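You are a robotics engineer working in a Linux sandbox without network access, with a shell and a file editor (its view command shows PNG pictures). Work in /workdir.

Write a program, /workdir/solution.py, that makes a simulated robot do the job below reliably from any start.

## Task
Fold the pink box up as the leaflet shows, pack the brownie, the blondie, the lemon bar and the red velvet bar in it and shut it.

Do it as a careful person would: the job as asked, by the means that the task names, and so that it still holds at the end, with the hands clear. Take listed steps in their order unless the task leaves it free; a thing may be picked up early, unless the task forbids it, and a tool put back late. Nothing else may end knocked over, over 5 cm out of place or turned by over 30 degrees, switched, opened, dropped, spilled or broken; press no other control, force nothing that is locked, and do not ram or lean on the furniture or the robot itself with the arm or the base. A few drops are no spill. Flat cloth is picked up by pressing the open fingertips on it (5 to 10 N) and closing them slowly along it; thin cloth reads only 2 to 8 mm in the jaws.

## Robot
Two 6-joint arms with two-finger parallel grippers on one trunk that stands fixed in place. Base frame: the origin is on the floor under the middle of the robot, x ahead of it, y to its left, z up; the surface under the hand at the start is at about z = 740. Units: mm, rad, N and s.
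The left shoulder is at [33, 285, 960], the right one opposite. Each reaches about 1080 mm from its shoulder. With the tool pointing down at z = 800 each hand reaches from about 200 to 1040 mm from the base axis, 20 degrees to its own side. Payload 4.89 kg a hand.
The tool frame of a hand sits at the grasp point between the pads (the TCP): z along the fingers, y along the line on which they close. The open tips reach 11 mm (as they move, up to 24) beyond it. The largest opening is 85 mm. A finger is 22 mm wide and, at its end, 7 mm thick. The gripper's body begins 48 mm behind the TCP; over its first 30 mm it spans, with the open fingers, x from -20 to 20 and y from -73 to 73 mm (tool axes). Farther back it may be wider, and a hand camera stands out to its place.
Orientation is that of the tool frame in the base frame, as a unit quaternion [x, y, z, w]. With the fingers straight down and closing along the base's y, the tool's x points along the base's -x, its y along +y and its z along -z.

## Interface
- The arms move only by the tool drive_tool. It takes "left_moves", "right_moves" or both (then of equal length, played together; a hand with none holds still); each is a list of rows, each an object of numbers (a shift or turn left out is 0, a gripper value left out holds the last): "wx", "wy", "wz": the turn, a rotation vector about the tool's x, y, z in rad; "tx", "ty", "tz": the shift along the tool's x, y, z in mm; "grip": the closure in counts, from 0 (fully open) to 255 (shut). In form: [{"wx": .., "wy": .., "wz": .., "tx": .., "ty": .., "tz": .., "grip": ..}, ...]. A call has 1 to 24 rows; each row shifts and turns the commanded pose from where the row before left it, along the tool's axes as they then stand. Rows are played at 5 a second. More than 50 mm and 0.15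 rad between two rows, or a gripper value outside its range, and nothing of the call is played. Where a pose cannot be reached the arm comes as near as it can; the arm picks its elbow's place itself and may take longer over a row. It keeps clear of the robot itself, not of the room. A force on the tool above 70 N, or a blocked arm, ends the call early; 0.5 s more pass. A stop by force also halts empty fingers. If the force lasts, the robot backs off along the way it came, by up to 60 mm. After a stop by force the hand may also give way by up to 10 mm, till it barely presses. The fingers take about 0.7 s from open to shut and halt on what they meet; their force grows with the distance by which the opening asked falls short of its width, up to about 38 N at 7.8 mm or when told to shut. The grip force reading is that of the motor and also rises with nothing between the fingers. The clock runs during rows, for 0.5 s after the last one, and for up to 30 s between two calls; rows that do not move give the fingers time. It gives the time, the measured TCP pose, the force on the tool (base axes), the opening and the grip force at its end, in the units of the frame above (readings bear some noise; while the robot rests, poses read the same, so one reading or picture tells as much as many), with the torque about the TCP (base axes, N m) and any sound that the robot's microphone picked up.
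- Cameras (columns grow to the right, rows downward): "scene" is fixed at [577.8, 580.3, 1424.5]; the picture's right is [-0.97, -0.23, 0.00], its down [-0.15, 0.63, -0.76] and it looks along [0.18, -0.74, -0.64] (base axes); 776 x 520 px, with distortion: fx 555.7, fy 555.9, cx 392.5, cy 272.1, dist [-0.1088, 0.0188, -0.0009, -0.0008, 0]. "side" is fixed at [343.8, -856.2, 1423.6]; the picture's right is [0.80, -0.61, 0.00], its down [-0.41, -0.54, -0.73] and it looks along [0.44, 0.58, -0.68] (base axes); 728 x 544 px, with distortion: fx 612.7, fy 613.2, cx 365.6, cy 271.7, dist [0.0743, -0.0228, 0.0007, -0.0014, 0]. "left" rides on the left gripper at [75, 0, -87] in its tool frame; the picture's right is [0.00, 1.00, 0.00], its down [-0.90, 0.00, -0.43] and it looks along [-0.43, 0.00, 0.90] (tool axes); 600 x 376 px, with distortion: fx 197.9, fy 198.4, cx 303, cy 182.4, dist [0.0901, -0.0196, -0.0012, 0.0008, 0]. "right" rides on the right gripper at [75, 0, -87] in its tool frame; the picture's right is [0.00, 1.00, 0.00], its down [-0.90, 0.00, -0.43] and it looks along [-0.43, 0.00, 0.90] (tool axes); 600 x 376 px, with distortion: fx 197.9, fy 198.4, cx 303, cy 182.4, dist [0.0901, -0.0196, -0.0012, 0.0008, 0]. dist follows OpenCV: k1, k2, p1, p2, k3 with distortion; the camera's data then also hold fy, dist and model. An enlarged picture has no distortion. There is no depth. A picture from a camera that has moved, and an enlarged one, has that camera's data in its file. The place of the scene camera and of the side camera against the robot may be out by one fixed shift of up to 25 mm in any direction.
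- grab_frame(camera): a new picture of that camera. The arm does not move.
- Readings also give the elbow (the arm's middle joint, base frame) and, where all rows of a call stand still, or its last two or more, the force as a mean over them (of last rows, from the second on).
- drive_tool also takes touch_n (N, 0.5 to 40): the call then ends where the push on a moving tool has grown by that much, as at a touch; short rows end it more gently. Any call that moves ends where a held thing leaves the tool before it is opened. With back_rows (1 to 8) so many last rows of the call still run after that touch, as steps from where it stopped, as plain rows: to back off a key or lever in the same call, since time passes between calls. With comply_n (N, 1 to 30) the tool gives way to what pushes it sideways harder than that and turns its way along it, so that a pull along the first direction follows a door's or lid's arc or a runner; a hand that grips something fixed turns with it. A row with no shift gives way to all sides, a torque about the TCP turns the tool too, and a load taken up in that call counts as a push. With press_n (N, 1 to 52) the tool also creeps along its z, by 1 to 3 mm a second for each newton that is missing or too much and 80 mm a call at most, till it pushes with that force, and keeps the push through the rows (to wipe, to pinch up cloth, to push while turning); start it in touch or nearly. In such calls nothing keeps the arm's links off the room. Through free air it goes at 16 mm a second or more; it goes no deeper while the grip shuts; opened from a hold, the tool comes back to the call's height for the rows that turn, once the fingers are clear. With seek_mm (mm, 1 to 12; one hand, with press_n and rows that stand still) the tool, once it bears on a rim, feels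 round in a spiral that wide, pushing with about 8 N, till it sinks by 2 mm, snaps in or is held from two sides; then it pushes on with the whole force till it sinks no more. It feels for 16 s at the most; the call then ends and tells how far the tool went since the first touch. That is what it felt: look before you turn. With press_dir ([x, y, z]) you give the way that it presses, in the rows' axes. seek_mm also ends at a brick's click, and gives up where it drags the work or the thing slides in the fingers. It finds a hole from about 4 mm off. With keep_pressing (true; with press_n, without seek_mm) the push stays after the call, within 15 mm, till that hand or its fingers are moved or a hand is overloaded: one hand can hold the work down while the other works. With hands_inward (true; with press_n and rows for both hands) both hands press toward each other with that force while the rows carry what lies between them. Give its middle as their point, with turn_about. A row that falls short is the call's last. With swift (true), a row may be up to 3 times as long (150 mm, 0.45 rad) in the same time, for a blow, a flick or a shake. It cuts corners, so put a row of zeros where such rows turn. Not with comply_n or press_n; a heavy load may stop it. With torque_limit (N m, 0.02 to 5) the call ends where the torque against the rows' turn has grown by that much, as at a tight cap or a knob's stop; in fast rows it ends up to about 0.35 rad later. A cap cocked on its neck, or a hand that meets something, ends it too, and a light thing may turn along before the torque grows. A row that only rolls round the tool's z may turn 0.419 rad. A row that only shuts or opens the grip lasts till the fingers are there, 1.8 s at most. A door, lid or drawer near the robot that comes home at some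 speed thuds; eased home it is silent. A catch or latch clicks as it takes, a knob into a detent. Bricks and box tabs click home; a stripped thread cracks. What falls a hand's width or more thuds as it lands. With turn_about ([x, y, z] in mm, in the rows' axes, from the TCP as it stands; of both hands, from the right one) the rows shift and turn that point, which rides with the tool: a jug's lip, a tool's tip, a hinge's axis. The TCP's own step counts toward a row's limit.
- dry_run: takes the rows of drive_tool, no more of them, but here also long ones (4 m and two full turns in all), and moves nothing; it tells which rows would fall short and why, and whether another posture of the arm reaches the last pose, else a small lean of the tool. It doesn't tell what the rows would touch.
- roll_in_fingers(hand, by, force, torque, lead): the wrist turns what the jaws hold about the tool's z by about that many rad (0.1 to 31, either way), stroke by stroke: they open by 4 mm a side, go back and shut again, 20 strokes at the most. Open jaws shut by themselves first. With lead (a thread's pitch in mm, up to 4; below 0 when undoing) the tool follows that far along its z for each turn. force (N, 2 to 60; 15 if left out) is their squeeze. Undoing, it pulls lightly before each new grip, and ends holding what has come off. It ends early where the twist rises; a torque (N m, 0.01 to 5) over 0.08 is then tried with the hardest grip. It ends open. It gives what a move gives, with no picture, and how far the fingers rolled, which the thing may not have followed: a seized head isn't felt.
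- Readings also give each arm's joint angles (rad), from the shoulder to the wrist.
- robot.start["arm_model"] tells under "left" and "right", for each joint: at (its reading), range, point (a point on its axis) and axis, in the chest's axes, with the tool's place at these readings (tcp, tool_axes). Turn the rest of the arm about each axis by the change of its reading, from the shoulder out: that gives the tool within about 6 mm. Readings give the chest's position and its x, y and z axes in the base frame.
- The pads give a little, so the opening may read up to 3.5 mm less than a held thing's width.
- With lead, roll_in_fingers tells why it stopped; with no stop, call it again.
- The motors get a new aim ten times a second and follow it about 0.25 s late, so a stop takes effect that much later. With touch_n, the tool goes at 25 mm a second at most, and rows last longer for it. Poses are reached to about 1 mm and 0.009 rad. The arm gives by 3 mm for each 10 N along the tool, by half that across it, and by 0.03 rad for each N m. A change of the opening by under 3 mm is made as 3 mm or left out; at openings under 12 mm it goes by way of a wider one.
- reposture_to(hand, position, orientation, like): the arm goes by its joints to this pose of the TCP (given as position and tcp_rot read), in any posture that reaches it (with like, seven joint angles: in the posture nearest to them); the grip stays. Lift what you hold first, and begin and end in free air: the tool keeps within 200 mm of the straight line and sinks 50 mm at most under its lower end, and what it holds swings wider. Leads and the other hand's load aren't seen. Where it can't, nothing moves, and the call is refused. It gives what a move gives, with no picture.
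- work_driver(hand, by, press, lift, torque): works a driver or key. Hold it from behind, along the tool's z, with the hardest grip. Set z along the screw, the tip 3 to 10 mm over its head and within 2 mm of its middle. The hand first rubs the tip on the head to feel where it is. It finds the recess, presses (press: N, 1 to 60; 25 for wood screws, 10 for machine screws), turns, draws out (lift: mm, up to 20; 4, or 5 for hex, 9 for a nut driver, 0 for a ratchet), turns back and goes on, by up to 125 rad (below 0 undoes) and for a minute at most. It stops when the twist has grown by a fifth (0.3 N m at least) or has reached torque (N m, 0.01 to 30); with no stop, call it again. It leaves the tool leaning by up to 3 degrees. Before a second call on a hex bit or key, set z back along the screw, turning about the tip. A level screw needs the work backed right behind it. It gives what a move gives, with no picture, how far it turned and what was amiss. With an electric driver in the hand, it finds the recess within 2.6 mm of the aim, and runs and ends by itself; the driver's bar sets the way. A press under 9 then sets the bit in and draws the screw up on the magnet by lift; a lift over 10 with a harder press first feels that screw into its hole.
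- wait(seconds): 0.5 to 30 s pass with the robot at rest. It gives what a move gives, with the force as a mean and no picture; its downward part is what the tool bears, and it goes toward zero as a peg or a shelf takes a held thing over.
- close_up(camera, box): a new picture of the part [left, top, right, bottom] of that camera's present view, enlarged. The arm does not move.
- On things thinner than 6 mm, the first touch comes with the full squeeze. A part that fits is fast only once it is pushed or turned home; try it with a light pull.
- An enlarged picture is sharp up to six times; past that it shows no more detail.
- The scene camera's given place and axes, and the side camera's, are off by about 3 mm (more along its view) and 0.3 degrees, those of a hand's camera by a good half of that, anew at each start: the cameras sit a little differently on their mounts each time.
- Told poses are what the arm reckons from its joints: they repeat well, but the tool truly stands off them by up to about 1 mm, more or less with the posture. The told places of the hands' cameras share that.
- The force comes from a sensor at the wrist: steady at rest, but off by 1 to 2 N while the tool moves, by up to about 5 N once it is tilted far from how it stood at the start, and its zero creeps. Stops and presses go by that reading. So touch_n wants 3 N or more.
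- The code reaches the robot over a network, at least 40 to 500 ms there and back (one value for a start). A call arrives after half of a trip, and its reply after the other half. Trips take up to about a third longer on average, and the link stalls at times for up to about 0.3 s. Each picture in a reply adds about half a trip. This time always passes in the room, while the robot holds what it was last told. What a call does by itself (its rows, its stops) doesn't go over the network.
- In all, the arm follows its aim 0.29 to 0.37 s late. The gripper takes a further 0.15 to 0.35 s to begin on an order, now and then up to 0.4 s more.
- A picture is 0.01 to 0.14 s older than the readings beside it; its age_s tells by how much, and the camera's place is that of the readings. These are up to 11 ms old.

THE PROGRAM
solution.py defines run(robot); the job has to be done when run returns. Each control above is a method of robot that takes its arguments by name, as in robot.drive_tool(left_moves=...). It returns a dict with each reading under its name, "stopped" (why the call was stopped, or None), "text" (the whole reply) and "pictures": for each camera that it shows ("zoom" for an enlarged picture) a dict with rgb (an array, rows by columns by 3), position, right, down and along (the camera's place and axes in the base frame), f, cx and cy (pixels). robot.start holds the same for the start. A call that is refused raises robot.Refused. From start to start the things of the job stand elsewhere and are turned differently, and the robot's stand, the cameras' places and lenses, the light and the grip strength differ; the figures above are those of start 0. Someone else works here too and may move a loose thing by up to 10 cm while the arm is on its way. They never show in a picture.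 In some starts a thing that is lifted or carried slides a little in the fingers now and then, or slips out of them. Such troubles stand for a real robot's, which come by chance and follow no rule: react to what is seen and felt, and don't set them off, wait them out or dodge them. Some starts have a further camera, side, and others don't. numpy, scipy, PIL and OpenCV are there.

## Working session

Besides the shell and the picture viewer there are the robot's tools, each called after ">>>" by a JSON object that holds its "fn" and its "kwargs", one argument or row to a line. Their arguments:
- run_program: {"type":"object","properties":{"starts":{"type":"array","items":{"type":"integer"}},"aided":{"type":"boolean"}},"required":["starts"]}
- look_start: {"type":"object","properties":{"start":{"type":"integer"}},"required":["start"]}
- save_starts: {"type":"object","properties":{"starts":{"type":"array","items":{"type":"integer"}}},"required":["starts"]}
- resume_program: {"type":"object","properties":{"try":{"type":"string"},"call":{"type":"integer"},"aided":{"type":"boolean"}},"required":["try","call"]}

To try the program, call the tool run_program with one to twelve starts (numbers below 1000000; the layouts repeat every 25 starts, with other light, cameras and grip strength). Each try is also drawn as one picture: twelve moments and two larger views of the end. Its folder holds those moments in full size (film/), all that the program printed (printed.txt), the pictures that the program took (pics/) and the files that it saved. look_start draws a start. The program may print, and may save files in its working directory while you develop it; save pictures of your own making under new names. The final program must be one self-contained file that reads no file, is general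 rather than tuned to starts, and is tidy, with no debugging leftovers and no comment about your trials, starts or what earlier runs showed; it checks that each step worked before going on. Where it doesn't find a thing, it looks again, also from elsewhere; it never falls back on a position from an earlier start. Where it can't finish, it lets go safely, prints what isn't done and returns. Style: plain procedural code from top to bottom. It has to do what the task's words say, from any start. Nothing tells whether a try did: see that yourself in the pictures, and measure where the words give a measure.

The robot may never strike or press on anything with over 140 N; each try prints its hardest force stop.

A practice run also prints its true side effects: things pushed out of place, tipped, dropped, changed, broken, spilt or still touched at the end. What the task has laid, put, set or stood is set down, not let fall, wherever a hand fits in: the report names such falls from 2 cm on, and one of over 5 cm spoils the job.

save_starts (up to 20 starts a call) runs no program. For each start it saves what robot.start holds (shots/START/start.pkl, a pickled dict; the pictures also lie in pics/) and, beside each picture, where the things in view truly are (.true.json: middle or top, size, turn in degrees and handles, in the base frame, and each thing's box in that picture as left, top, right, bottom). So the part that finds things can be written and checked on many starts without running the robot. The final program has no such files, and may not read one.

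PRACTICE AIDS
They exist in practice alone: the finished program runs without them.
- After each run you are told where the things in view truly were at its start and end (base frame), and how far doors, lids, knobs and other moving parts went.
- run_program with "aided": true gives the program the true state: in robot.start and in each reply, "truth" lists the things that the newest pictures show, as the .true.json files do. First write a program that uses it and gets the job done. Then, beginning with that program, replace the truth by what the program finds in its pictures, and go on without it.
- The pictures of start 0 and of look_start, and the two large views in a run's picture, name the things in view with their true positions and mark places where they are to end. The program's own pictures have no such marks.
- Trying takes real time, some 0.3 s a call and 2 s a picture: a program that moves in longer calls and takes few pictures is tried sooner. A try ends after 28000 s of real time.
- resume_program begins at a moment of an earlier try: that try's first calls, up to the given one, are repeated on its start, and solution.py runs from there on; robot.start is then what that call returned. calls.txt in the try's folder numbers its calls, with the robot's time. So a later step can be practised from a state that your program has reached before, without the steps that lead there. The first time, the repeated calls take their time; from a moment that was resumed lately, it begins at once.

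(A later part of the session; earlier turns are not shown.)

```bash
cd /workdir && cat src/1_base.py src/2_see.py
```

```text
"""Fold the pink box, pack the four squares into it and shut it.

Lengths are in mm and angles in degrees; heights count from the table top.
Box frame: the origin is the middle of the box's floor, u points to its near side, v to its lid.
A hand pose is [x, y, z, heading, lean x, lean y] of the shut fingertips. The heading is the way
that the hand's camera stands out, the lean the way that the fingers point off straight down.
"""
import re
from types import SimpleNamespace

import cv2
import numpy as np
from scipy.optimize import least_squares
from scipy.signal import fftconvolve
from scipy.spatial.transform import Rotation

HANDS = ('left', 'right')
TABLE = np.array([0, 0, 740.0])
TIP = 24                    # shut fingertips beyond the TCP
HALF_FINGER = 11
WRIST = 266                 # wrist centre behind the shut fingertips
REACH = 900                 # wrist centre from the arm's first axis, with the elbow still bent
CARD = 2.8

now = SimpleNamespace()     # the robot, and what is known of it and of the things


class Failed(Exception):
    """A step did not work."""


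# ---------------------------------------------------------------- geometry

def sin(angle):
    return np.sin(np.radians(angle))


def cos(angle):
    return np.cos(np.radians(angle))


def spin(angle):
    return np.array([[cos(angle), -sin(angle), 0], [sin(angle), cos(angle), 0], [0, 0, 1]])


def turned(vector):
    return Rotation.from_rotvec(np.radians(vector)).as_matrix()


def nearest_angle(angle, near, period=360):
    return near + (angle - near + period / 2) % period - period / 2


def placed(points, place):
    """Points given in the frame of a thing that stands at place = [x, y, yaw]."""
    return np.asarray(points) @ spin(place[2]).T + [place[0], place[1], 0]


def in_box_frame(point):
    return (np.asarray(point) - [*now.box[:2], 0]) @ spin(now.box[2])


def tool_axes(pose):
    return turned([pose[5], -pose[4], 0]) @ spin(pose[3]) @ np.diag([1, -1, -1])


def at(u, v, z, turn=0, lean=(0, 0), point=(0, 0, 0), place=None):
    """The pose that puts a point of the hand (tool axes, from the shut tips) at u, v, z."""
    place = now.box if place is None else place
    pose = np.array([*placed([u, v, z], place), place[2] + turn, *spin(place[2])[:2, :2] @ lean])
    pose[:3] -= tool_axes(pose) @ point
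    return pose


def height(pose, z):
    return np.array([*pose[:2], z, *pose[3:]])


def tips(width):
    """Where the fingertips are at this opening, from the shut tips: they draw back as they open."""
    return np.array([0, 0, np.sqrt(57.5 ** 2 - (width / 2 - 5.7) ** 2) - 33.2 - TIP])


def outward(hand, point):
    return np.asarray(point[:2]) - now.robot.start['arm_model'][hand]['point'][0][:2]


def spare_reach(hand, pose):
    wrist = pose[:3] - WRIST * tool_axes(pose)[:, 2]
    return REACH - 0.013 * pose[4:] @ pose[4:] - 0.0009 * pose[2] ** 2 - np.hypot(*outward(hand, wrist))


def in_reach(hand, pose):
    """The pose, leaned outward as far as the arm needs to get there."""
    pose = pose.copy()
    way = outward(hand, pose)
    while spare_reach(hand, pose) < 0 and np.hypot(*pose[4:]) < 50:
        pose[4:] += 0.5 * way / np.hypot(*way)
    return pose


# ---------------------------------------------------------------- moving

def tool_frame(pose):
    frame = np.eye(4)
    frame[:3, :3] = tool_axes(pose)
    frame[:3, 3] = pose[:3] + TABLE - TIP * frame[:3, 2]
    return frame


def measured(hand):
    axes = Rotation.from_quat(now.reading[hand + '_tcp_rot']).as_matrix()
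    z = axes[:, 2]
    lean = z[:2] / max(np.hypot(*z[:2]), 1e-9) * np.degrees(np.arccos(min(-z[2], 1)))
    x = turned([-lean[1], lean[0], 0]) @ axes[:, 0]
    heading = nearest_angle(np.degrees(np.arctan2(x[1], x[0])), now.pose[hand][3])
    return np.array([*(now.reading[hand + '_position'] + TIP * z - TABLE), heading, *lean])


def felt(hand, point=(0, 0, 0)):
    """Where a point of the hand is in the box frame."""
    pose = measured(hand)
    return in_box_frame(pose[:3] + tool_axes(pose) @ point)


def opening(hand):
    return now.reading[hand + '_width']


def counts(width):
    return round(float(np.interp(width, [0, 4.8, 18.5, 31.1, 45.1, 52.5, 65.1, 85.2],
                                 [255, 240, 200, 160, 120, 100, 60, 0])))


def row(start, end, width):
    change = np.linalg.inv(tool_frame(start)) @ tool_frame(end)
    values = [*Rotation.from_matrix(change[:3, :3]).as_rotvec(), *change[:3, 3]]
    entry = dict(zip(('wx', 'wy', 'wz', 'tx', 'ty', 'tz'), map(float, values)))
    if width is not None:
        entry['grip'] = counts(width)
    return entry


def move(paths, step=42, swing=8, jaws=None, rest=0, free=False, resumes=4, **options):
    """Take the hands together along {hand: pose or list of poses}, and tell whether a touch ended it.

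    step and swing limit a row's shift and turn, jaws gives {hand: opening}, rest adds still rows.
    With free, the hands end in free air, where their readings show what the arms were last told.
    Card that comes off a finger stops a call too; the move then goes on, a few times at most.
    """
    jaws = jaws or {}
    paths = {**{hand: now.pose[hand] for hand in jaws}, **paths}
    paths = {hand: list(np.atleast_2d(path)) for hand, path in paths.items()}
    length = max(map(len, paths.values()))
    goals = np.array([path + path[-1:] * (length - len(path)) for path in paths.values()]).swapaxes(0, 1)
    plan = []
    for index, (start, end) in enumerate(zip([np.array([now.pose[hand] for hand in paths]), *goals], goals)):
        shift, turn, lean = (np.linalg.norm((end - start)[:, part], axis=1).max()
                             for part in (slice(3), slice(3, 6), slice(4, 6)))
        n = int(np.ceil(max(shift / step, (shift + 0.42 * lean) / 46, turn / swing, 1) - 1e-6))
        plan += [(index, start + (end - start) * (k + 1) / n) for k in range(n)]
    plan += plan[-1:] * max(rest, free)
    for first in range(0, len(plan), 24):
        part = plan[first:first + 24]
        rows = {}
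        for i, hand in enumerate(paths):
            poses = [now.pose[hand]] + [poses[i] for _, poses in part]
            rows[hand + '_moves'] = [row(a, b, jaws.get(hand)) for a, b in zip(poses, poses[1:])]
            now.pose[hand] = poses[-1]
        now.reading = now.robot.drive_tool(**rows, **options)
        now.clicks += now.reading['text'].count('click')
        stop = now.reading['stopped']
        for hand in HANDS if stop else paths if 'press_n' in options else ():
            now.pose[hand] = measured(hand)
        if stop and 'left the tool' in stop and resumes:
            number = re.search(r'row (\d+)', stop)
            index = part[min(int(number[1]), len(part)) - 1 if number else -1][0]
            return move({hand: goals[index:, i] for i, hand in enumerate(paths)},
                        step, swing, jaws, rest, free, resumes - 1, **options)
        if stop and 'touch_n' in options:
            return True
        if stop:
            raise Failed('a move was stopped: ' + stop)
    for hand in paths if free else ():
        now.pose[hand] = measured(hand)
    return False


def set_jaws(hand, width, rest=3):
    move({}, jaws={hand: width}, rest=rest)


def over_to(hand, pose, z):
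    """Up to at least z, and across to above the pose."""
    start = now.pose[hand]
    return [height(start, max(z, start[2])), height(pose, max(z, pose[2]))]


def hold_down(hand, u, v, force, turn=0, lean=(0, 0), clear=80):
    """Pin the card to the table with the shut fingertips until let_go."""
    lower_edge = -np.sign(tool_axes(at(u, v, 0, turn, lean))[2, 0]) * (np.hypot(*lean) > 15)
    pose = at(u, v, 8, turn, lean, (HALF_FINGER * lower_edge, 0, 0))
    move({hand: over_to(hand, pose, clear) + [height(pose, 35)]}, jaws={hand: 0}, free=True)
    move({hand: pose}, step=20)
    down = tool_axes(pose).T @ [0, 0, -1]
    move({hand: pose}, rest=5, press_n=force, press_dir=down.round(3).tolist(), keep_pressing=True)
    if now.reading[hand + '_ft_force'][2] < force / 2:
        raise Failed('the holding hand does not bear on the card')


def let_go(hand, z=90):
    move({hand: height(now.pose[hand], z)}, free=True)


# ---------------------------------------------------------------- the blank

def mirrored(half):
    return half + [(-u, v) for u, v in reversed(half)]


def blank_panels():
    """name: (parent, a point of the crease, the way away from the crease, flat outline)."""
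    panels = {
        'floor': (None, None, None, mirrored([(81.4, -86.5), (81.4, 86.5)])),
        'front wall': ('floor', (0, -86.5), (0, -1), mirrored([(82.5, -86.5), (82.5, -141)])),
        'inner wall': ('front wall', (0, -141), (0, -1), mirrored(
            [(78.9, -141), (75.9, -193.5), (64, -193.5), (61, -196.4), (29, -196.4), (26, -193.5)])),
        'back wall': ('floor', (0, 86.5), (0, 1), mirrored([(82, 86.5), (82, 137.6)])),
        'lid': ('back wall', (0, 137.6), (0, 1), mirrored([(78.1, 137.6), (78.1, 301.6)])),
        'flap': ('lid', (0, 300.7), (0, 1), mirrored([(72.3, 300.7), (60.8, 343.8)])),
    }
    for name, s in (('near', 1), ('far', -1)):
        side = [(81.4, -84.7), (132.55, -84.7), (132.55, 84.7), (81.4, 84.7)]
        wing = [(77.2, 143.2), (93.4, 150.4), (103.1, 160.8), (120.1, 190.5), (120.1, 277.7), (77.2, 294.5)]
        panels[f'{name} side'] = ('floor', (81.4 * s, 0), (s, 0), [(u * s, v) for u, v in side])
        panels[f'{name} wing'] = ('lid', (77.2 * s, 0), (s, 0), [(u * s, v) for u, v in wing])
        for end, e, tip in (('back', 1, 141.9), ('front', -1, 143.1)):
            ear = [(85, 83.2), (130.7, 83.2), (130.7, tip - 19.4), (120.3, tip), (85, tip)]
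            panels[f'{name} {end} ear'] = (f'{name} side', (0, 83.2 * e), (0, e), [(u * s, v * e) for u, v in ear])
    return panels


PANELS = blank_panels()


def panel_frames(folds):
    """For each panel, the turn and the shift that take its flat points to the folded box."""
    frames = {'floor': (np.eye(3), np.zeros(3))}
    for name, (parent, crease, away, _) in list(PANELS.items())[1:]:
        turn = turned(np.array([away[1], -away[0], 0]) * folds.get(name, 0))
        crease = np.array([*crease, CARD / 2])
        frames[name] = (frames[parent][0] @ turn, frames[parent][1] + frames[parent][0] @ (crease - turn @ crease))
    return frames


def box_faces(folds):
    return [np.array([(u, v, CARD / 2) for u, v in PANELS[name][3]]) @ turn.T + shift
            for name, (turn, shift) in panel_frames(folds).items()]


# ---------------------------------------------------------------- seeing

# the ranges of hue, saturation and brightness, all against the table's white
PINK = ((1, 35), (0.17, 0.58), (0.15, 2))
WOOD = ((-75, -25), (0.4, 2), (0.05, 0.6))
CAKES = {
    'brownie': ((-33, -3), (0.2, 0.7), (0, 0.5)),
    'blondie': ((-71, -51), (0.3, 0.85), (0.08, 2)),
    'lemon bar': ((-100, -73), (0.35, 2), (0.25, 2)),
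    'red velvet bar': ((-10, 13), (0.58, 3), (0, 0.5)),
}
FINGER_ROW = 215            # the hand's own open fingers come into its picture from this row on


def view_of(hand, picture):
    image = cv2.GaussianBlur(picture['rgb'].astype(np.float32), (0, 0), 0.7) + 4
    palest = image.min(axis=2)
    white = np.median(image[palest >= np.percentile(palest, 93)], axis=0)
    red, green, blue = np.moveaxis(image / white, 2, 0)
    chroma = np.log(red / green) + 1j * np.log(blue / green)
    return dict(picture, hand=hand, colour=(np.angle(chroma, deg=True), np.abs(chroma), green),
                bare=(np.abs(chroma) < 0.15) & (green > 0.42), blush=red - green,
                cold=(chroma.real < -0.4) & (green > 0.1))


def take_view(hand):
    return view_of(hand, now.robot.grab_frame(camera=hand)['pictures'][hand])


def camera(view, mount=None):
    """The camera's place and axes, corrected for the way it sits on its mount."""
    mount = now.mount[view['hand']] if mount is None else mount
    axes = np.column_stack([view['right'], view['down'], view['along']])
    return view['position'] - TABLE + axes @ mount[:3], axes @ turned(mount[3:])


def project(view, points, mount=None):
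    eye, axes = camera(view, mount)
    x, y, z = np.moveaxis((points - eye) @ axes, -1, 0)
    z = np.maximum(z, np.hypot(x, y) / 1.9 + 1e-6)
    x, y = x / z, y / z
    k1, k2, p1, p2, k3 = view['dist']
    r2 = x * x + y * y
    scale = 1 + r2 * (k1 + r2 * (k2 + r2 * k3))
    return np.stack([view['cx'] + view['f'] * (x * scale + 2 * p1 * x * y + p2 * (r2 + 2 * x * x)),
                     view['cy'] + view['fy'] * (y * scale + 2 * p2 * x * y + p1 * (r2 + 2 * y * y))], axis=-1)


def sample(layer, pixels):
    pixels = pixels.astype(np.float32)
    return cv2.remap(layer.astype(np.float32), pixels[..., 0], pixels[..., 1], cv2.INTER_LINEAR)


def coloured(view, shade):
    return np.all([(low < layer) & (layer < high) for layer, (low, high) in zip(view['colour'], shade)], axis=0)


def grid_around(middle, half, cell, z=0):
    """Points of a level plane, with x along the rows and y along the columns."""
    x, y = (middle[i] + cell * np.arange(-int(half[i] / cell), int(half[i] / cell) + 1) for i in (0, 1))
    return np.stack(np.meshgrid(x, y, [z], indexing='ij'), axis=-1)[:, :, 0]


def painted(polygons, grid):
    cell = grid[1, 0, 0] - grid[0, 0, 0]
    mask = np.zeros(grid.shape[:2], np.uint8)
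    for polygon in polygons:
        corners = (polygon[:, :2] - grid[0, 0, :2])[:, ::-1] / cell
        cv2.fillPoly(mask, [np.round(corners * 16).astype(np.int32)], 1, shift=4)
    return mask


def silhouette(view, faces, place, grid):
    """What a thing hides of the grid's plane from this camera."""
    eye, _ = camera(view)
    rays = [placed(face, place) - eye for face in faces]
    return painted([eye + ray * (grid[0, 0, 2] - eye[2]) / np.minimum(ray[:, 2:], -20) for ray in rays], grid)


def match(views, evidence, faces, grid, middle, yaws):
    """The place [x, y, yaw] at which the thing's silhouettes cover most evidence, and their share of it."""
    cell = grid[1, 0, 0] - grid[0, 0, 0]
    best = (-np.inf, None, None)
    for yaw in yaws:
        masks = [silhouette(view, faces, [*middle[:2], yaw], grid).astype(np.float32) for view in views]
        score = sum(fftconvolve(layer, mask[::-1, ::-1], 'same') for layer, mask in zip(evidence, masks))
        peak = np.argwhere(score > score.max() - 0.002 * abs(score.max()) - 1e-3)
        if score.max() > best[0]:
            shift = (peak.mean(axis=0) - np.array(score.shape) // 2) * cell
            best = (score.max(), np.array([*(middle[:2] + shift), yaw]), sum(mask.sum() for mask in masks))
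    return best[1], best[0] / best[2]


def box_evidence(views, grid):
    """1 where a view shows card, -1 where it shows the bare table or the room's floor."""
    layers = [1.0 * coloured(view, PINK) - view['bare'] - coloured(view, WOOD) for view in views]
    return [sample(layer, project(view, grid)) for view, layer in zip(views, layers)]


def outline_points():
    """Points along the panels' flat outlines, each with a neighbour just inside the card."""
    points = {}
    for name, (*_, outline) in PANELS.items():
        corners = np.array(outline, float)
        ends = np.roll(corners, -1, axis=0)
        winding = np.sign(np.sum(corners[:, 0] * ends[:, 1] - corners[:, 1] * ends[:, 0]))
        points[name] = []
        for a, b in zip(corners, ends):
            length = np.hypot(*(b - a))
            along = np.array([*(b - a), 0]) / length
            for s in np.arange(3, length - 3, 5):
                point = np.array([*a, CARD / 2]) + s * along
                points[name].append([point, point + along, point + winding * np.cross([0, 0, 1], along)])
    return {name: np.array(found) for name, found in points.items()}


OUTLINE = outline_points()


def outline_seen(view, place, folds, mount=None):
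    """The outline points, on the face of the card that is turned to the camera."""
    eye, _ = camera(view, mount)
    points = []
    for name, (turn, shift) in panel_frames(folds).items():
        part, normal = placed(OUTLINE[name] @ turn.T + shift, place), spin(place[2]) @ turn[:, 2]
        points.append(part + normal * CARD / 2 * np.tanh((eye - part[0, 0]) @ normal / 10))
    return np.concatenate(points)


def edges_found(view, place, folds, mount, search):
    """Outline points that show against the table: their numbers, pixels and normals in the picture."""
    pixels = project(view, outline_seen(view, place, folds, mount), mount)
    along = pixels[:, 1] - pixels[:, 0]
    normal = along[:, ::-1] * [1, -1] / (np.linalg.norm(along, axis=1, keepdims=True) + 1e-9)
    normal *= np.sign(((pixels[:, 0] - pixels[:, 2]) * normal).sum(axis=1, keepdims=True))
    mask = np.zeros(view['bare'].shape, np.uint8)
    for face in box_faces(folds):
        ring = np.linspace(face, np.roll(face, -1, axis=0), 6, endpoint=False, axis=1).reshape(-1, 3)
        cv2.fillPoly(mask, [np.round(project(view, placed(ring, place), mount) * 16).astype(np.int32)], 1, shift=4)
    steps = np.arange(-search - 0.5, search + 0.6, 0.25)
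    fall = -np.gradient(sample(view['blush'], pixels[:, :1] + steps[:, None] * normal[:, None]), axis=1)
    weight = np.maximum(fall - 0.5 * fall.max(axis=1, keepdims=True), 0) + 1e-9
    found = pixels[:, 0] + normal * (weight @ steps / weight.sum(axis=1))[:, None]
    good = ((sample(mask, (pixels[:, 0] + 3 * normal)[:, None]) < 0.1)
            & (sample(coloured(view, PINK), (found - 2.5 * normal)[:, None]) > 0.5)
            & (sample(view['bare'], (found + 2.5 * normal)[:, None]) > 0.5))[:, 0]
    return np.flatnonzero(good), found[good], normal[good]


def fit_box(views, loose=(), calibrate=None):
    """Fit the box's place, the loose folds and one camera's mount to the edges in the views."""
    first = np.array([*now.box, *(now.folds[name] for name in loose), *([0] * 6 if calibrate else [])], float)
    spread = np.array([50, 50, 50] + [5] * len(loose) + ([2, 2, 2, 0.2, 0.2, 0.2] if calibrate else []))

    def model(values, view):
        folds = {**now.folds, **dict(zip(loose, values[3:]))}
        return values[:3], folds, values[-6:] if view['hand'] == calibrate else None

    def misfit(values):
        gaps = []
        for view, (index, found, normal) in zip(views, edges):
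            place, folds, mount = model(values, view)
            pixels = project(view, outline_seen(view, place, folds, mount)[index, 0], mount)
            gaps.append(((pixels - found) * normal).sum(axis=1))
        return np.concatenate(gaps + [(values - first) / spread / 2])

    values = first
    for search in (6, 4, 2, 2):
        edges = [edges_found(view, *model(values, view), search) for view in views]
        fit = least_squares(misfit, values, bounds=(first - 3 * spread, first + 3 * spread),
                            loss='cauchy', f_scale=search / 4, max_nfev=8, x_scale='jac')
        values = fit.x
    close = np.abs(fit.fun[:-len(values)]) < 1
    if close.sum() < 40 or (calibrate and close.mean() < 0.6):
        return False
    now.box, now.folds, _ = model(values, views[0])
    if calibrate:
        now.mount[calibrate] = values[-6:]
    return True


def find_box(views, loose=(), span=30):
    """Find the box within span degrees of its last heading, and the angles of the loose folds."""
    grid = grid_around(now.box, (480, 640), 4)
    yaws = now.box[2] + np.arange(-span, span + 1, 3)
    place, share = match(views, box_evidence(views, grid), box_faces(now.folds), grid, now.box, yaws)
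    if share < 0.2:
        return False
    if np.hypot(*(place - now.box)[:2]) > 14 or abs(place[2] - now.box[2]) > 5:
        now.box = place
    grid = grid_around(placed([0, 70, 0], now.box), (300, 420), 2)
    evidence = box_evidence(views, grid)

    def cover(folds, layers):
        return sum((silhouette(view, box_faces(folds), now.box, grid) * layer).sum() for view, layer in zip(views, layers))

    for _ in range(2):
        for name in loose:
            now.folds[name] = max(range(0, 97, 4), key=lambda angle: cover({**now.folds, name: angle}, evidence)
                                  - 0.3 * abs(angle - now.folds[name]))
        if not fit_box(views, loose):
            return False
    now.agree = cover(now.folds, evidence) / cover(now.folds, np.abs(evidence))
    return now.agree > 0.8


def cake_faces(z):
    """The part of a cake that shows above its paper case."""
    rim = np.array([(s * a, s * b) for s in (1, -1) for a, b in ((22, -18), (22, 18), (18, 22), (-18, 22))])
    top, low = (np.column_stack([rim, np.full(len(rim), z + level)]) for level in (25, 15))
    return [top] + [np.array([top[i - 1], top[i], low[i], low[i - 1]]) for i in range(len(rim))]


def cake_evidence(name, view, grid):
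    """1 where the view shows the cake's colour, -1 where it does not, and 0 where it cannot tell."""
    foreign = cv2.dilate(cv2.medianBlur(view['cold'].astype(np.uint8), 3), np.ones((21, 21)))
    layer = 2.0 * (coloured(view, CAKES[name]) & (foreign == 0)) - 1
    layer[FINGER_ROW:] = 0
    return sample(cv2.GaussianBlur(layer, (0, 0), 1), project(view, grid))


def spot_cake(name, views):
    """Roughly where a cake is on the table or in the box, or None. Shaded walls look like red velvet."""
    grid = grid_around((now.edge + 260, 0), (260, 480), 2, z=22)
    walls = box_faces(now.folds)[1:]
    layers = [np.maximum(cake_evidence(name, view, grid), 0) * (1 - silhouette(view, walls, now.box, grid))
              for view in views]
    score = np.max([cv2.blur(layer, (21, 21)) - 0.7 * cv2.blur(layer, (45, 45)) for layer in layers], axis=0)
    peak = np.unravel_index(cv2.blur(score, (7, 7)).argmax(), score.shape)
    return np.array([*grid[peak][:2], 0]) if score[peak] > 0.35 else None


def measure_cake(name, view, near, z=0):
    """The place of a cake whose foot is at height z within some 3 cm of near, or None."""
    place, share = near, 0
    for half, cell, yaws in ((75, 1.5, np.arange(-45, 45, 6)), (50, 0.5, np.arange(-6, 6.1, 1))):
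        grid = grid_around(place, (half, half), cell, z + 22)
        place, share = match([view], [cake_evidence(name, view, grid)], cake_faces(z), grid, place, place[2] + yaws)
    return place if share > 0.25 else None


def find_edge(views):
    """The x of the table's near edge."""
    grid = grid_around((650, -100), (250, 400), 1)
    bare = np.max([sample(view['bare'], project(view, grid)) for view in views], axis=0).mean(axis=1)
    rise = np.convolve(bare, [1] * 6 + [-1] * 6, 'same')[10:-10]
    return grid[10 + rise.argmax(), 0, 0] - 0.5
```

```bash
cd /workdir && cat src/3_look.py
```

```text
# ---------------------------------------------------------------- looking around

def survey(hands, again=0):
    """Views of the near and of the far part of the table; from other places when it looks again."""
    views, y = [], (130, 20, 240)[again % 3]
    for x, lean in ((720, 0), (850, 20)):
        poses = {hand: np.array([x, y if hand == 'left' else y - 390, 230, 180, lean, 0]) for hand in hands}
        move({hand: over_to(hand, pose, 100) for hand, pose in poses.items()}, jaws=dict.fromkeys(hands, 85), free=True)
        views += [take_view(hand) for hand in hands]
    return views


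def look(*loose):
    """Both hands look down on the box, to renew its place and the angles of the loose folds."""
    v = 150 if 'lid' in loose else 200 if now.folds['back wall'] else 70
    for u, z in ((-40, 210), (10, 250), (-80, 270)):
        poses = {'left': in_reach('left', at(u, v - 270, z - 60)), 'right': in_reach('right', at(u, v, z))}
        move({hand: [height(now.pose[hand], max(now.pose[hand][2], 100)), pose] for hand, pose in poses.items()},
             jaws=dict.fromkeys(HANDS, 0), free=True)
        if find_box([take_view(hand) for hand in HANDS], loose):
            return
    raise Failed('the box is not seen as it should be')


def calibrate(hand, v):
    """Find how a hand's camera sits on its mount, from three views of the flat blank."""
    for _ in range(3):
        views = []
        for heading, z in ((250, 160), (180, 210), (110, 160)):
            pose = in_reach(hand, at(0, v, z, heading - now.box[2], point=(75, 0, 0)))
            move({hand: pose}, jaws={hand: 0}, free=True)
            views.append(take_view(hand))
        if find_box(views[1:2]) and fit_box(views, calibrate=hand):
            return
    raise Failed(f'the {hand} camera does not show the blank well')


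# ---------------------------------------------------------------- the cakes

CAKE_GRIP = 42.7            # enough to carry a cake, too little to dent it
SLOTS = ((-43, -17, 0), (-17, 45, -90), (43, 19, 0), (17, -41, -90))    # u, v and the hand's turn


def cake_grasp(name):
    """The most upright pose of the left hand on a cake, with the most room for its fingers."""
    place = now.cakes[name]
    way = outward('left', place)
    bearing = np.degrees(np.arctan2(way[1], way[0]))
    others = [[*now.cakes[other][:2], 32] for other in now.cakes if other != name]
    walls = [[*placed([u, v, 0], now.box)[:2], 0] for s in range(-80, 81, 10)
             for u, v in ((s, -80), (s, 84), (-80, s), (80, s))]
    obstacles = np.array(others + walls)
    choices = []
    for heading in nearest_angle(place[2] + np.arange(0, 360, 90), bearing + 188):
        if abs(heading - bearing - 188) > 170:      # the wrist does not turn that far
            continue
        fingers = placed([[0, 36, 0], [0, -36, 0]], [*place[:2], heading])[:, None, :2]
        room = (np.linalg.norm(fingers - obstacles[:, :2], axis=2) - obstacles[:, 2]).min()
        axes = spin(heading)[:2, :2]
        signs = np.sign(way @ axes)
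        most = 48 if signs[0] > 0 else 38           # less with the camera under the hand
        for lean in [(a, 0) for a in range(0, most, 2)] + [(most, b) for b in range(0, 15, 2)]:
            pose = np.array([*place[:2], 18.5, heading, *axes @ (signs * lean)])
            pose[:3] -= tool_axes(pose) @ (tips(CAKE_GRIP) - [0, 0, 6.5])
            if spare_reach('left', pose) >= 0:
                choices.append((lean[0] + 5 * lean[1] + abs(heading - 135) / 100 - 2 * min(room, 16), pose))
                break
    if not choices:
        raise Failed(f'the {name} is out of reach')
    return min(choices, key=lambda choice: choice[0])[1]


def find_cakes(names, views):
    for name in names:
        place = spot_cake(name, views)
        if place is not None:
            now.cakes[name] = place


def hover_over_cake(name):
    """Bring the open left hand over a cake that it sees there, and return the pose to grasp it."""
    surveys = 0
    for _ in range(8):
        if name in now.cakes:
            z = CARD if in_the_box(now.cakes[name], 80) else 0
            grasp = cake_grasp(name)
            move({'left': over_to('left', height(grasp, 75), 85) + [height(grasp, 75)]}, jaws={'left': 85}, free=True)
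            place = measure_cake(name, take_view('left'), now.cakes.pop(name), z)
            if place is not None:
                now.cakes[name] = place
                change = cake_grasp(name) - grasp
                if np.abs(change[:3]).max() < 8 and np.abs(change[3:]).max() < 10:
                    return grasp + change + [0, 0, z, 0, 0, 0]
                continue
        find_cakes([name], survey(['left'], surveys))
        surveys += 1
    raise Failed(f'the {name} is not found')


def in_the_box(place, half):
    return np.abs(in_box_frame([*place[:2], 0])).max() < half


def holding_cake():
    """The light grip on a cake reads little more than noise, so a low reading is taken again."""
    for _ in range(4):
        if now.reading['left_grip_force'] > 0.45:
            return True
        now.reading = now.robot.wait(seconds=0.5)
    return False


def stands_at(name, place, foot, within):
    seen = measure_cake(name, take_view('left'), place, foot)
    now.cakes[name] = place if seen is None else seen
    return seen is not None and np.hypot(*(seen - place)[:2]) < within


def carry_cake(name, grasp, goal, floor):
    """Take a cake to goal = [x, y, heading] and set it down; tell whether it stands there."""
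    start = now.cakes[name]
    foot = CARD if in_the_box(start, 80) else 0
    move({'left': height(grasp, 42)}, jaws={'left': 62}, rest=1)
    if not stands_at(name, start, foot, 5):
        return False
    move({'left': grasp}, step=20)
    set_jaws('left', CAKE_GRIP)
    del now.cakes[name]
    turn = spin(goal[2] - grasp[3])
    offset = turn @ (grasp[:3] - [*start[:2], foot])
    rest = np.array([*(offset + [*goal[:2], floor]), goal[2], *turn[:2, :2] @ grasp[4:]])
    way = np.linspace(grasp, rest, 3 + int(np.hypot(*(rest - grasp)[:2]) / 30))
    way[:, 2] = [offset[2] + (70 if (floor or foot) and in_the_box(pose, 150) else 42) for pose in way]
    for path, now.set_down in ((way[:1], grasp), (way[1:], rest)):
        move({'left': path}, step=35, free=True)
        if not holding_cake():
            now.set_down = None
            return False
    move({'left': [height(rest, rest[2] + 10), rest]}, step=15)
    set_jaws('left', 52, rest=2)
    now.set_down = None
    move({'left': height(rest, 85)}, step=25, free=True)
    return stands_at(name, goal, floor, 8)


def distance_from(polygons, grid):
    return cv2.distanceTransform(1 - painted(polygons, grid), cv2.DIST_L2, 5) * (grid[1, 0, 0] - grid[0, 0, 0])


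def put_aside(name, polygons):
    """Move a cake to a bare spot within easy reach and off the polygons."""
    views = survey(['left'])
    find_cakes([name], views)
    grid = grid_around((now.edge + 200, 100), (260, 280), 4)
    bare = np.max([sample(view['bare'], project(view, grid)) for view in views], axis=0) > 0.5
    bare |= grid[..., 0] < now.edge + 8
    room = 4 * cv2.distanceTransform(cv2.medianBlur(bare.astype(np.uint8), 3), cv2.DIST_L2, 5)
    grasp = hover_over_cake(name)
    way = outward('left', grasp)
    span = np.linalg.norm(grid[..., :2] - (grasp[:2] - way), axis=2)
    free = ((room > 48) & (distance_from(polygons, grid) > 50) & (span < REACH - 15)
            & (grid[..., 0] > now.edge + 45) & (grid[..., 1] < 320))
    if not free.any():
        raise Failed(f'there is no room to put the {name} aside')
    cost = np.linalg.norm(grid[..., :2] - grasp[:2], axis=2) - 8 * np.minimum(room, 66)
    spot = grid[np.unravel_index(np.where(free, cost, np.inf).argmin(), cost.shape)]
    swing = outward('left', spot)
    heading = grasp[3] + np.degrees(np.arctan2(swing[1], swing[0]) - np.arctan2(way[1], way[0]))
    carry_cake(name, grasp, np.array([*spot[:2], heading]), 0)


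def room_around(place, front):
    return placed([(u, v, 0) for u, v in mirrored([(170, -front), (170, 360)])], place)


def clear_cakes(polygons):
    """Put aside the cakes that stand on or by the polygons."""
    for _ in range(10):
        for again in range(3):
            if len(now.cakes) < len(CAKES):
                find_cakes(set(CAKES) - set(now.cakes), survey(['left'], again))
        in_the_way = [name for name, place in now.cakes.items()
                      if painted(polygons, grid_around(place, (30, 30), 2)).any()]
        if not in_the_way:
            return
        put_aside(max(in_the_way, key=lambda name: now.cakes[name][1]), polygons)
    raise Failed('cakes are still in the way')


def pack(name, slot):
    park_right()
    for _ in range(6):
        grasp = hover_over_cake(name)
        if np.hypot(*grasp[4:]) > 0:
            put_aside(name, [room_around(now.box, 110)])
        elif carry_cake(name, grasp, np.array([*placed([*slot[:2], 0], now.box)[:2], now.box[2] + slot[2]]), CARD):
            return
    raise Failed(f'the {name} is not in its place')
```

```bash
cd /workdir && cat src/4_fold.py
```

```text
# ---------------------------------------------------------------- folding

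EDGE_PUSH = 20              # N, for enough friction to lift a panel by its cut edge


def work_places():
    """Where the walls are folded, with their near ends over the table's edge, and where the lid is done."""
    x = now.edge + 55
    first = np.array([x, max(-200, -250 + 1.55 * (x - 675)), 180])
    dx, dy = outward('left', (now.edge + 107, 0))
    return first, np.array([now.edge + 90, max(-92, 45 - dy - np.sqrt((REACH - 15) ** 2 - dx ** 2)), 180])


def slide_blank(goal):
    """Pinch the bridge between the floor's two slots, and slide the blank to the goal."""
    def pinch(place, z, width=53):
        return at(0, -80.5, z, -90, (0, -40), tips(width) - [HALF_FINGER, 0, 0], place)

    for _ in range(6):
        start = now.box
        move({'right': over_to('right', pinch(start, 60), 90) + [pinch(start, 60)]}, jaws={'right': 62}, free=True)
        if not find_box([take_view('right')]):
            look()
        if np.abs(now.box - goal).max() < 5 and abs(now.box[2] - goal[2]) < 2:
            return
        if np.abs(now.box - start).max() > 8:
            clear_for_slide(goal)
            continue
        start = now.box
        move({'right': pinch(start, 7, 62)})
        move({'right': pinch(start, -4, 62)}, step=2, touch_n=3)
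        z = felt('right', tips(62) - [HALF_FINGER, 0, 0])[2]
        move({'right': pinch(start, z - 0.5)}, jaws={'right': 46}, rest=4)
        if opening('right') > 49:
            move({'right': [pinch(place, z + 0.3) for place in np.linspace(start, goal, 9)]}, step=20, swing=4)
            now.box = goal
        set_jaws('right', 60, rest=2)
    raise Failed('the blank does not slide to its place')


def clear_for_slide(goal):
    swept = [placed(face, place) for place in np.linspace(now.box, goal, 12) for face in box_faces({})]
    first, second = work_places()
    clear_cakes(swept + [room_around(first, 230), room_around(second, 130)])


def grip_wall(u, v):
    above = at(u, v, 80, 90 if u else 0)
    move({'left': over_to('left', above, 80) + [above]}, jaws={'left': 30}, free=True)
    move({'left': height(above, 25)}, step=20)
    set_jaws('left', 0)
    if not 1.5 < opening('left') < 14:
        raise Failed('the wall is not between the fingers')


def release_wall():
    set_jaws('left', 30, rest=2)
    let_go('left', 80)


def bring_to(goal):
    """Move the box to the goal, unless it is about there, by what there is to take hold of."""
    for _ in range(4):
        if np.all(np.abs(now.box - goal) < (9, 25, 6)):
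            return
        if now.folds['near side'] < 60:
            clear_for_slide(goal)
            slide_blank(goal)
        else:
            u, v = (0, -83) if now.folds['front wall'] > 80 else (82, 30)
            park_right()
            grip_wall(u, v)
            move({'left': [at(u, v, 25.5, 90 if u else 0, place=place) for place in np.linspace(now.box, goal, 5)]},
                 step=20, swing=4)
            now.box = goal
            release_wall()
        look()
    raise Failed('the box does not come to its place')


def park_right():
    move({'right': over_to('right', at(0, 360, 230), 120)})


def pin_path(spot):
    """The way on which the left hand brings a spot of the card down to the table: the lid is in the air."""
    u, v = spot
    angles = np.linspace(now.folds['back wall'] + 15, 20, 4) if v > 86.5 else []
    return [at(u, 86.5 + (v - 86.5) * cos(a), (v - 86.5) * sin(a), 90, (0, 40), (HALF_FINGER, 0, 0)) for a in angles]


def crease(name, spot, length, along, turn, over, dwell):
    """Raise a flat panel by its cut edge, and bend it on to the angle over, as it springs back.

    The left hand pins the card at the spot. along gives the right hand's two places along the
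    crease: for the first lift, and for the rest.
    """
    _, point, away, _ = PANELS[name]
    away = np.array(away)
    side = (-HALF_FINGER * round(away @ [cos(turn), sin(turn)]), 0, 0)

    def finger(out, z, c=along[1]):
        return at(*(away * (away @ point + out) + np.abs(away[::-1]) * c), z, turn, point=side)

    def lift(radius, z, start, end, c):
        move({'right': [finger(radius * cos(a), z + length * (sin(a) - sin(start)), c)
                        for a in np.linspace(start, end, 9)]})

    def bend(angle, radius=length - 9):
        return finger(radius * cos(angle) + 1.5 * sin(angle), 1.5 + radius * sin(angle) - 1.5 * cos(angle))

    def push():
        return placed([*away, 0], [0, 0, now.box[2]]) @ now.reading['right_ft_force']

    down = pin_path(spot)
    beside = finger(length + 8, 18, along[0])
    if down:
        park_right()
        move({'left': over_to('left', down[0], 150) + down[:1]}, jaws={'left': 0})
        move({'left': down[1:]}, step=15)
    else:
        move({'right': over_to('right', beside, 90)}, jaws={'right': 0})
    hold_down('left', *spot, 45, 90, (0, 40), clear=35 if down else 80)
    move({'right': over_to('right', beside, 90) + [beside]}, jaws={'right': 0}, free=True)
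    unloaded = push()
    overhangs = finger(length, 0)[0] < now.edge - HALF_FINGER - 12
    move({'right': [height(beside, z) for z in ((3, -12) if overhangs else (7, 3, 0, -2))]}, rest=2)
    z, radius = felt('right')[2] - 2, length - 1.5
    for _ in range(6):
        move({'right': [finger(radius + 2, z, along[0]), finger(radius, z, along[0])]}, rest=2)
        missing = EDGE_PUSH - (push() - unloaded)
        radius -= min(missing / 6, 2.5)
        if missing < 8:
            break
    lift(radius, z, 0, 48 if overhangs else 42, along[0])
    if not overhangs:
        move({'right': finger(length + 10, 36, along[0])}, free=True)
        move({'right': [finger(length + 8, 10), finger(length + 3, 2)]}, step=25)
        lift(radius + 1, 2, 12, 52, along[1])
    steps = [angle for angle in (110, 130, 145, 160) if angle < over - 5]
    move({'right': [finger(18, length / 1.85), finger(2, length / 1.65), *map(bend, steps), bend(over, length - 7)]},
         step=20, rest=dwell)
    move({'right': [*map(bend, steps[::-1] + [90]), finger(20, length), finger(30, 75)]}, step=25, free=True)
    if down:
        park_right()
        move({'left': down[::-1]}, step=15)
    let_go('left', 160 if down else 90)


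def swing_ear(hand, s, e, start, end, inset=83, dwell=0):
    """Sweep a fingertip round the crease of the ear at side s and end e of the floor."""
    def finger(angle, z=22):
        u, v = inset - 41 * sin(angle) + 12 * cos(angle), 83.2 + 41 * cos(angle) + 10 * sin(angle)
        return in_reach(hand, at(s * u, e * v, z))

    move({hand: over_to(hand, finger(start), 75) + [finger(start, 62)]}, jaws={hand: 0}, free=True)
    move({hand: [finger(angle) for angle in [*np.arange(start, end, 19), end]]}, rest=dwell)
    move({hand: [finger(end - back) for back in (25, 50, 80, 100)] + [finger(end - 100, 80)]})


def fold_side(name, spot, along):
    now.folds.update({f'{name} back ear': -35, f'{name} front ear': -35})
    crease(f'{name} side', spot, 52, along, 0, 170, 10)


def fold_ears(end):
    holder, worker, e = ('left', 'right', 1) if end == 'back' else ('right', 'left', -1)
    hold_down(holder, 0, -112 * e, 25)
    for name, s in ((f'far {end} ear', -1), (f'near {end} ear', 1)):
        if now.folds[name] < 40:
            swing_ear(worker, s, e, -62, 160)
            now.folds[name] = 78
    let_go(holder)


def raise_wall(name, hand, u, v):
    """Swing a wall up with a fingertip under the point u, v of the card's rim, over the table's edge."""
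    holder, lean = ('right', -10) if hand == 'left' else ('left', 26)
    radius = abs(v) - 86.5

    def under(angle, out=0, up=0):
        along = 92.5 + radius * cos(angle) + 1.4 * sin(angle)
        return at(u - 11 + out, np.sign(v) * along, radius * sin(angle) - 15 + up, 0, (-36, 0), (-HALF_FINGER, 0, 0))

    hold_down(holder, 0, 5, 45, 90, (0, lean))
    above = at(u + 40, v, 130)
    move({hand: over_to(hand, above, 130) + [under(0, 22, 50), under(0, 22, -3)]}, jaws={hand: 0}, free=True)
    move({hand: [under(0, 0, -3), *map(under, np.linspace(0, 89, 12))]}, step=20, rest=3)
    move({hand: [*map(under, (75, 60, 40, 20)), under(20, 25), height(above, 200)]}, free=True)
    let_go(holder, 110)
    now.folds[name] = 46 if name == 'front wall' else 30


def crease_wall_top():
    """Two creases lie 7 mm apart at the wall's top. Clamp the outer one flat, and bend the inner one."""
    def grasp(wall, bend, beyond=4):
        return at(0, -86.5 - 51 * cos(wall) - beyond * cos(wall + bend), 1.4 + 51 * sin(wall) + beyond * sin(wall + bend),
                  0, (0, 90 - wall - bend))

    move({'left': over_to('left', grasp(46, 0, 80), 130) + [grasp(46, 0, 80)]}, jaws={'left': 50}, free=True)
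    move({'left': grasp(46, 0)}, step=20)
    set_jaws('left', 0)
    if not 1.5 < opening('left') < 6:
        raise Failed('the inner wall is not between the fingers')
    move({'left': [grasp(*angles) for angles in np.linspace((46, 0), (3, 109), 11)]}, swing=6, rest=5)
    move({'left': [grasp(*angles) for angles in np.linspace((3, 109), (45, 50), 5)]})
    set_jaws('left', 44, rest=2)
    move({'left': grasp(45, 50, 80)}, step=25)


def square_sides():
    """Folding the ears leaves the sides leaning out, which lifts the ears into the inner wall's way."""
    for s in (1, -1):
        def finger(u, z=42):
            return in_reach('left', at(s * u, -45, z, point=(-s * HALF_FINGER, 0, 0)))

        move({'left': over_to('left', finger(105), 110) + [finger(105)]}, jaws={'left': 0}, free=True)
        move({'left': [finger(80.5), finger(100), finger(100, 110)]}, step=10)


def roll_inner_wall():
    """The lower finger stands the wall up, and the upper one rolls the inner wall over it.

    Then both walls are squeezed together, and their tabs rocked into the slots.
    """
    def lower(v, z, lean=0, width=44):
        return at(0, v, z, 0, (0, lean), tips(width) + [0, width / 2, 0])

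    def astride(v, z, lean=0):
        return at(0, v, z, 0, (0, lean))

    move({'left': over_to('left', lower(-195, 41, 50), 130) + [lower(-195, 41, 50)]}, jaws={'left': 44}, free=True)
    move({'left': lower(-88.5, 41, 50)}, step=15, rest=1)
    move({'left': [lower(-88.5, 41, lean) for lean in range(45, 0, -5)]}, swing=5)
    move({'left': [lower(-88.5, 34), lower(-88, 25)]}, step=4, rest=2)
    for width, z in ((34, 20), (24, 17)):
        move({'left': lower(-88, z, 0, width)}, jaws={'left': width}, rest=3)
    move({'left': astride(-76, 10)}, step=5)
    move({'left': astride(-80, 7)}, jaws={'left': 0}, rest=5)
    now.clicks = 0
    for rise, rock in ((12, 4), (14, 6), (16, 8), (16, 10)):
        move({'left': astride(-81, rise)}, step=1.5)
        move({'left': astride(-82, 6)}, step=1.5)
        for lean in (8, -rock, 0):
            move({'left': astride(-82, 8, lean)}, swing=3)
        if now.clicks:
            break
    set_jaws('left', 30)
    move({'left': astride(-83, 80)}, free=True)
    if now.clicks:
        move({'left': astride(-83, 62)}, jaws={'left': 0}, rest=2)
        move({'left': astride(-83, 45)}, step=3, touch_n=15)
        move({'left': astride(-83, 80)}, free=True)


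def lock_front_wall():
    hold_down('right', 0, 55, 45, 90, (0, -10))
    if now.folds['inner wall'] < 20:
        crease_wall_top()
        now.folds['inner wall'] = 52
    square_sides()
    roll_inner_wall()
    let_go('right')
    if not now.clicks:
        raise Failed('the tabs do not lock')
    now.folds.update({'front wall': 90, 'inner wall': 178, 'near side': 90, 'far side': 90,
                      'near front ear': 90, 'far front ear': 90})


def on_lid(back, lid, along, off):
    """v and z of a point that lies along the lid from its crease, and off its inner face."""
    return (86.5 + 51.1 * cos(back) + along * cos(back + lid) - off * sin(back + lid),
            1.4 + 51.1 * sin(back) + along * sin(back + lid) + off * cos(back + lid))


def behind(v, z, lean=45):
    """The right fingertips, pointing at the box from behind."""
    return at(0, v, z, 90, (0, -lean), (-HALF_FINGER, 0, 0))


def behind_lid(angle):
    return behind(*on_lid(89, angle, 50, -1.5), np.interp(angle, [20, 70], [45, 25]))


def push_lid_up():
    """From under the lid's far end, push the back wall upright, then slide down to the lid's crease."""
    move({'right': [behind(370, 220), behind(360, 50)]}, jaws={'right': 0}, free=True)
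    move({'right': [behind(260, 40)] + [behind(86.5 + 175 * cos(a), 175 * sin(a)) for a in range(17, 90, 8)]}, step=30)
    move({'right': behind_lid(0)}, step=30, rest=3)


def raise_back_wall():
    """The back ears have to stand square first, or they jam the wall."""
    grip_wall(0, -83)
    for s in (-1, 1):
        swing_ear('right', s, 1, 50, 168, inset=78.6, dwell=10)
    move({'right': at(60, 150, 110)})
    release_wall()
    now.folds.update({'near back ear': 92, 'far back ear': 92})
    raise_wall('back wall', 'right', 120, 245)


def shut():
    def top(slope, along=62):
        return behind(*on_lid(89.5, 90.5 - slope, along, -1.5), 25)

    def front(v, z, lean=30):
        return at(0, v, z, -90, (0, lean), (-HALF_FINGER, 0, 0))

    def on_flap(slope, hang):
        v, z = on_lid(89.5, 90.5 - slope, 163, 0)
        return front(v - 30 * cos(hang) - 1.4 * sin(hang), z - 30 * sin(hang) + 1.4 * cos(hang))

    move({'left': over_to('left', front(-110, 35, 20), 100) + [front(-110, 35, 20)]}, jaws={'left': 0}, free=True)
    move({'left': front(-90, 35, 20)})
    move({'right': height(now.pose['right'], 240)})
    push_lid_up()
    move({'right': [behind_lid(angle) for angle in (15, 30, 45, 52)] + [top(36)]}, step=20)
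    move({'left': [front(-125, 50), front(-130, 120)], 'right': [top(30), top(22)]}, step=20, rest=1)
    move({'left': [on_flap(22, angle) for angle in (10, 35, 50, 65, 78, 92)]}, step=10, rest=1)
    move({'left': on_flap(17, 92), 'right': top(17)}, step=4)
    move({'left': front(-73, 69), 'right': top(10)}, step=3)
    move({'left': [front(-110, 75), front(-130, 100)]})
    move({'right': [top(8, 80), top(6, 110)]}, step=15)
    move({'right': top(3.5, 110)}, step=3, rest=5)
    move({'right': height(now.pose['right'], 240)}, step=25, free=True)
    now.folds.update({'back wall': 89, 'lid': 91, 'flap': 88})


# ---------------------------------------------------------------- the job

def begin():
    views = survey(HANDS)
    now.edge = find_edge(views)
    now.box = np.array([now.edge + 170, -180, 180])
    if not find_box(views, span=90):
        look()
    find_cakes(CAKES, views)


def place_blank():
    goal, _ = work_places()
    clear_for_slide(goal)
    move({'left': over_to('left', np.array([650, 280, 200, 180, 0, 0]), 100)})
    calibrate('right', 0)
    slide_blank(goal)
    move({'right': [height(now.pose['right'], 150), at(0, 280, 200)]})
    move({'left': height(now.pose['left'], 200)})
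    calibrate('left', -70)
    look()


def prepare(robot):
    now.robot, now.reading = robot, robot.start
    now.pose = {hand: np.array([0, 0, 0, 180, 0, 0]) for hand in HANDS}
    now.pose = {hand: measured(hand) for hand in HANDS}
    now.mount = {hand: np.zeros(6) for hand in HANDS}
    now.folds = dict.fromkeys(PANELS, 0)
    now.cakes, now.clicks, now.set_down = {}, 0, None


def withdraw():
    """Set down a cake that is still held, let go, and take both hands clear of the box."""
    if now.set_down is not None:
        move({'left': over_to('left', now.set_down, 0) + [now.set_down]}, step=20, touch_n=4)
        now.set_down = None
    for hand in HANDS:
        if opening(hand) > 1:
            set_jaws(hand, opening(hand) + 10)
        back = now.pose[hand] - [*30 * tool_axes(now.pose[hand])[:, 2], 0, 0, 0]
        if back[2] < 240:
            move({hand: [back, height(back, 240)]}, step=20, free=True)


def carry_out(work, arguments, place, angles):
    """Do a step with the box at its work place, until the folds are seen to stay at these angles or more."""
    for _ in range(4):
        try:
            if place is not None:
                bring_to(work_places()[place])
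            work(*arguments)
            trouble = None
        except (Failed, now.robot.Refused) as failure:
            trouble = failure
            withdraw()
        if trouble or angles:
            look(*angles)
        low = [name for name, least in angles.items() if now.folds[name] < least]
        if not trouble and not low:
            return
    raise Failed(trouble or f'the {low[0]} does not stay folded')


STEPS = [
    ('find the things', begin, (), None, {}),
    ('bring the blank to the edge of the table', place_blank, (), None, {}),
    ('fold the near side up', fold_side, ('near', (-35, 0), (25, 35)), 0, {'near side': 70}),
    ('fold the far side up', fold_side, ('far', (20, -15), (5, 50)), 0, {'far side': 70}),
    *((f'fold the {end} ears in', fold_ears, (end,), 0,
       {'near side': 50, 'far side': 50, f'far {end} ear': 40, f'near {end} ear': 40}) for end in ('back', 'front')),
    ('raise the front wall', raise_wall, ('front wall', 'left', 82.5, -128.5), 0, {'front wall': 25}),
    ('roll the inner wall over and lock it', lock_front_wall, (), None, {'front wall': 80}),
    ('raise the back wall', raise_back_wall, (), 1, {'back wall': 18}),
    ('fold the near wing', crease, ('near wing', (-20, 205), 43.5, (245, 255), 0, 178, 10), 1,
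     {'back wall': 0, 'near wing': 80}),
    ('fold the far wing', crease, ('far wing', (10, 205), 43.5, (235, 265), 0, 178, 10), 1,
     {'back wall': 0, 'far wing': 80}),
    ('fold the flap', crease, ('flap', (10, 205), 43.3, (0, 0), 90, 115, 4), 1, {'back wall': 0, 'flap': 40}),
    *((f'pack the {name}', pack, (name, slot), 1, {}) for name, slot in zip(CAKES, SLOTS)),
    ('shut the lid', shut, (), None, {'lid': 82, 'back wall': 75}),
]


def run(robot):
    prepare(robot)
    for number, (_, *how) in enumerate(STEPS):
        try:
            carry_out(*how)
        except (Failed, robot.Refused) as reason:
            print(f'Stopped, as {reason}. Not done:', '; '.join(step[0] for step in STEPS[number:]))
            return
    print('The box is folded, packed and shut.')
```

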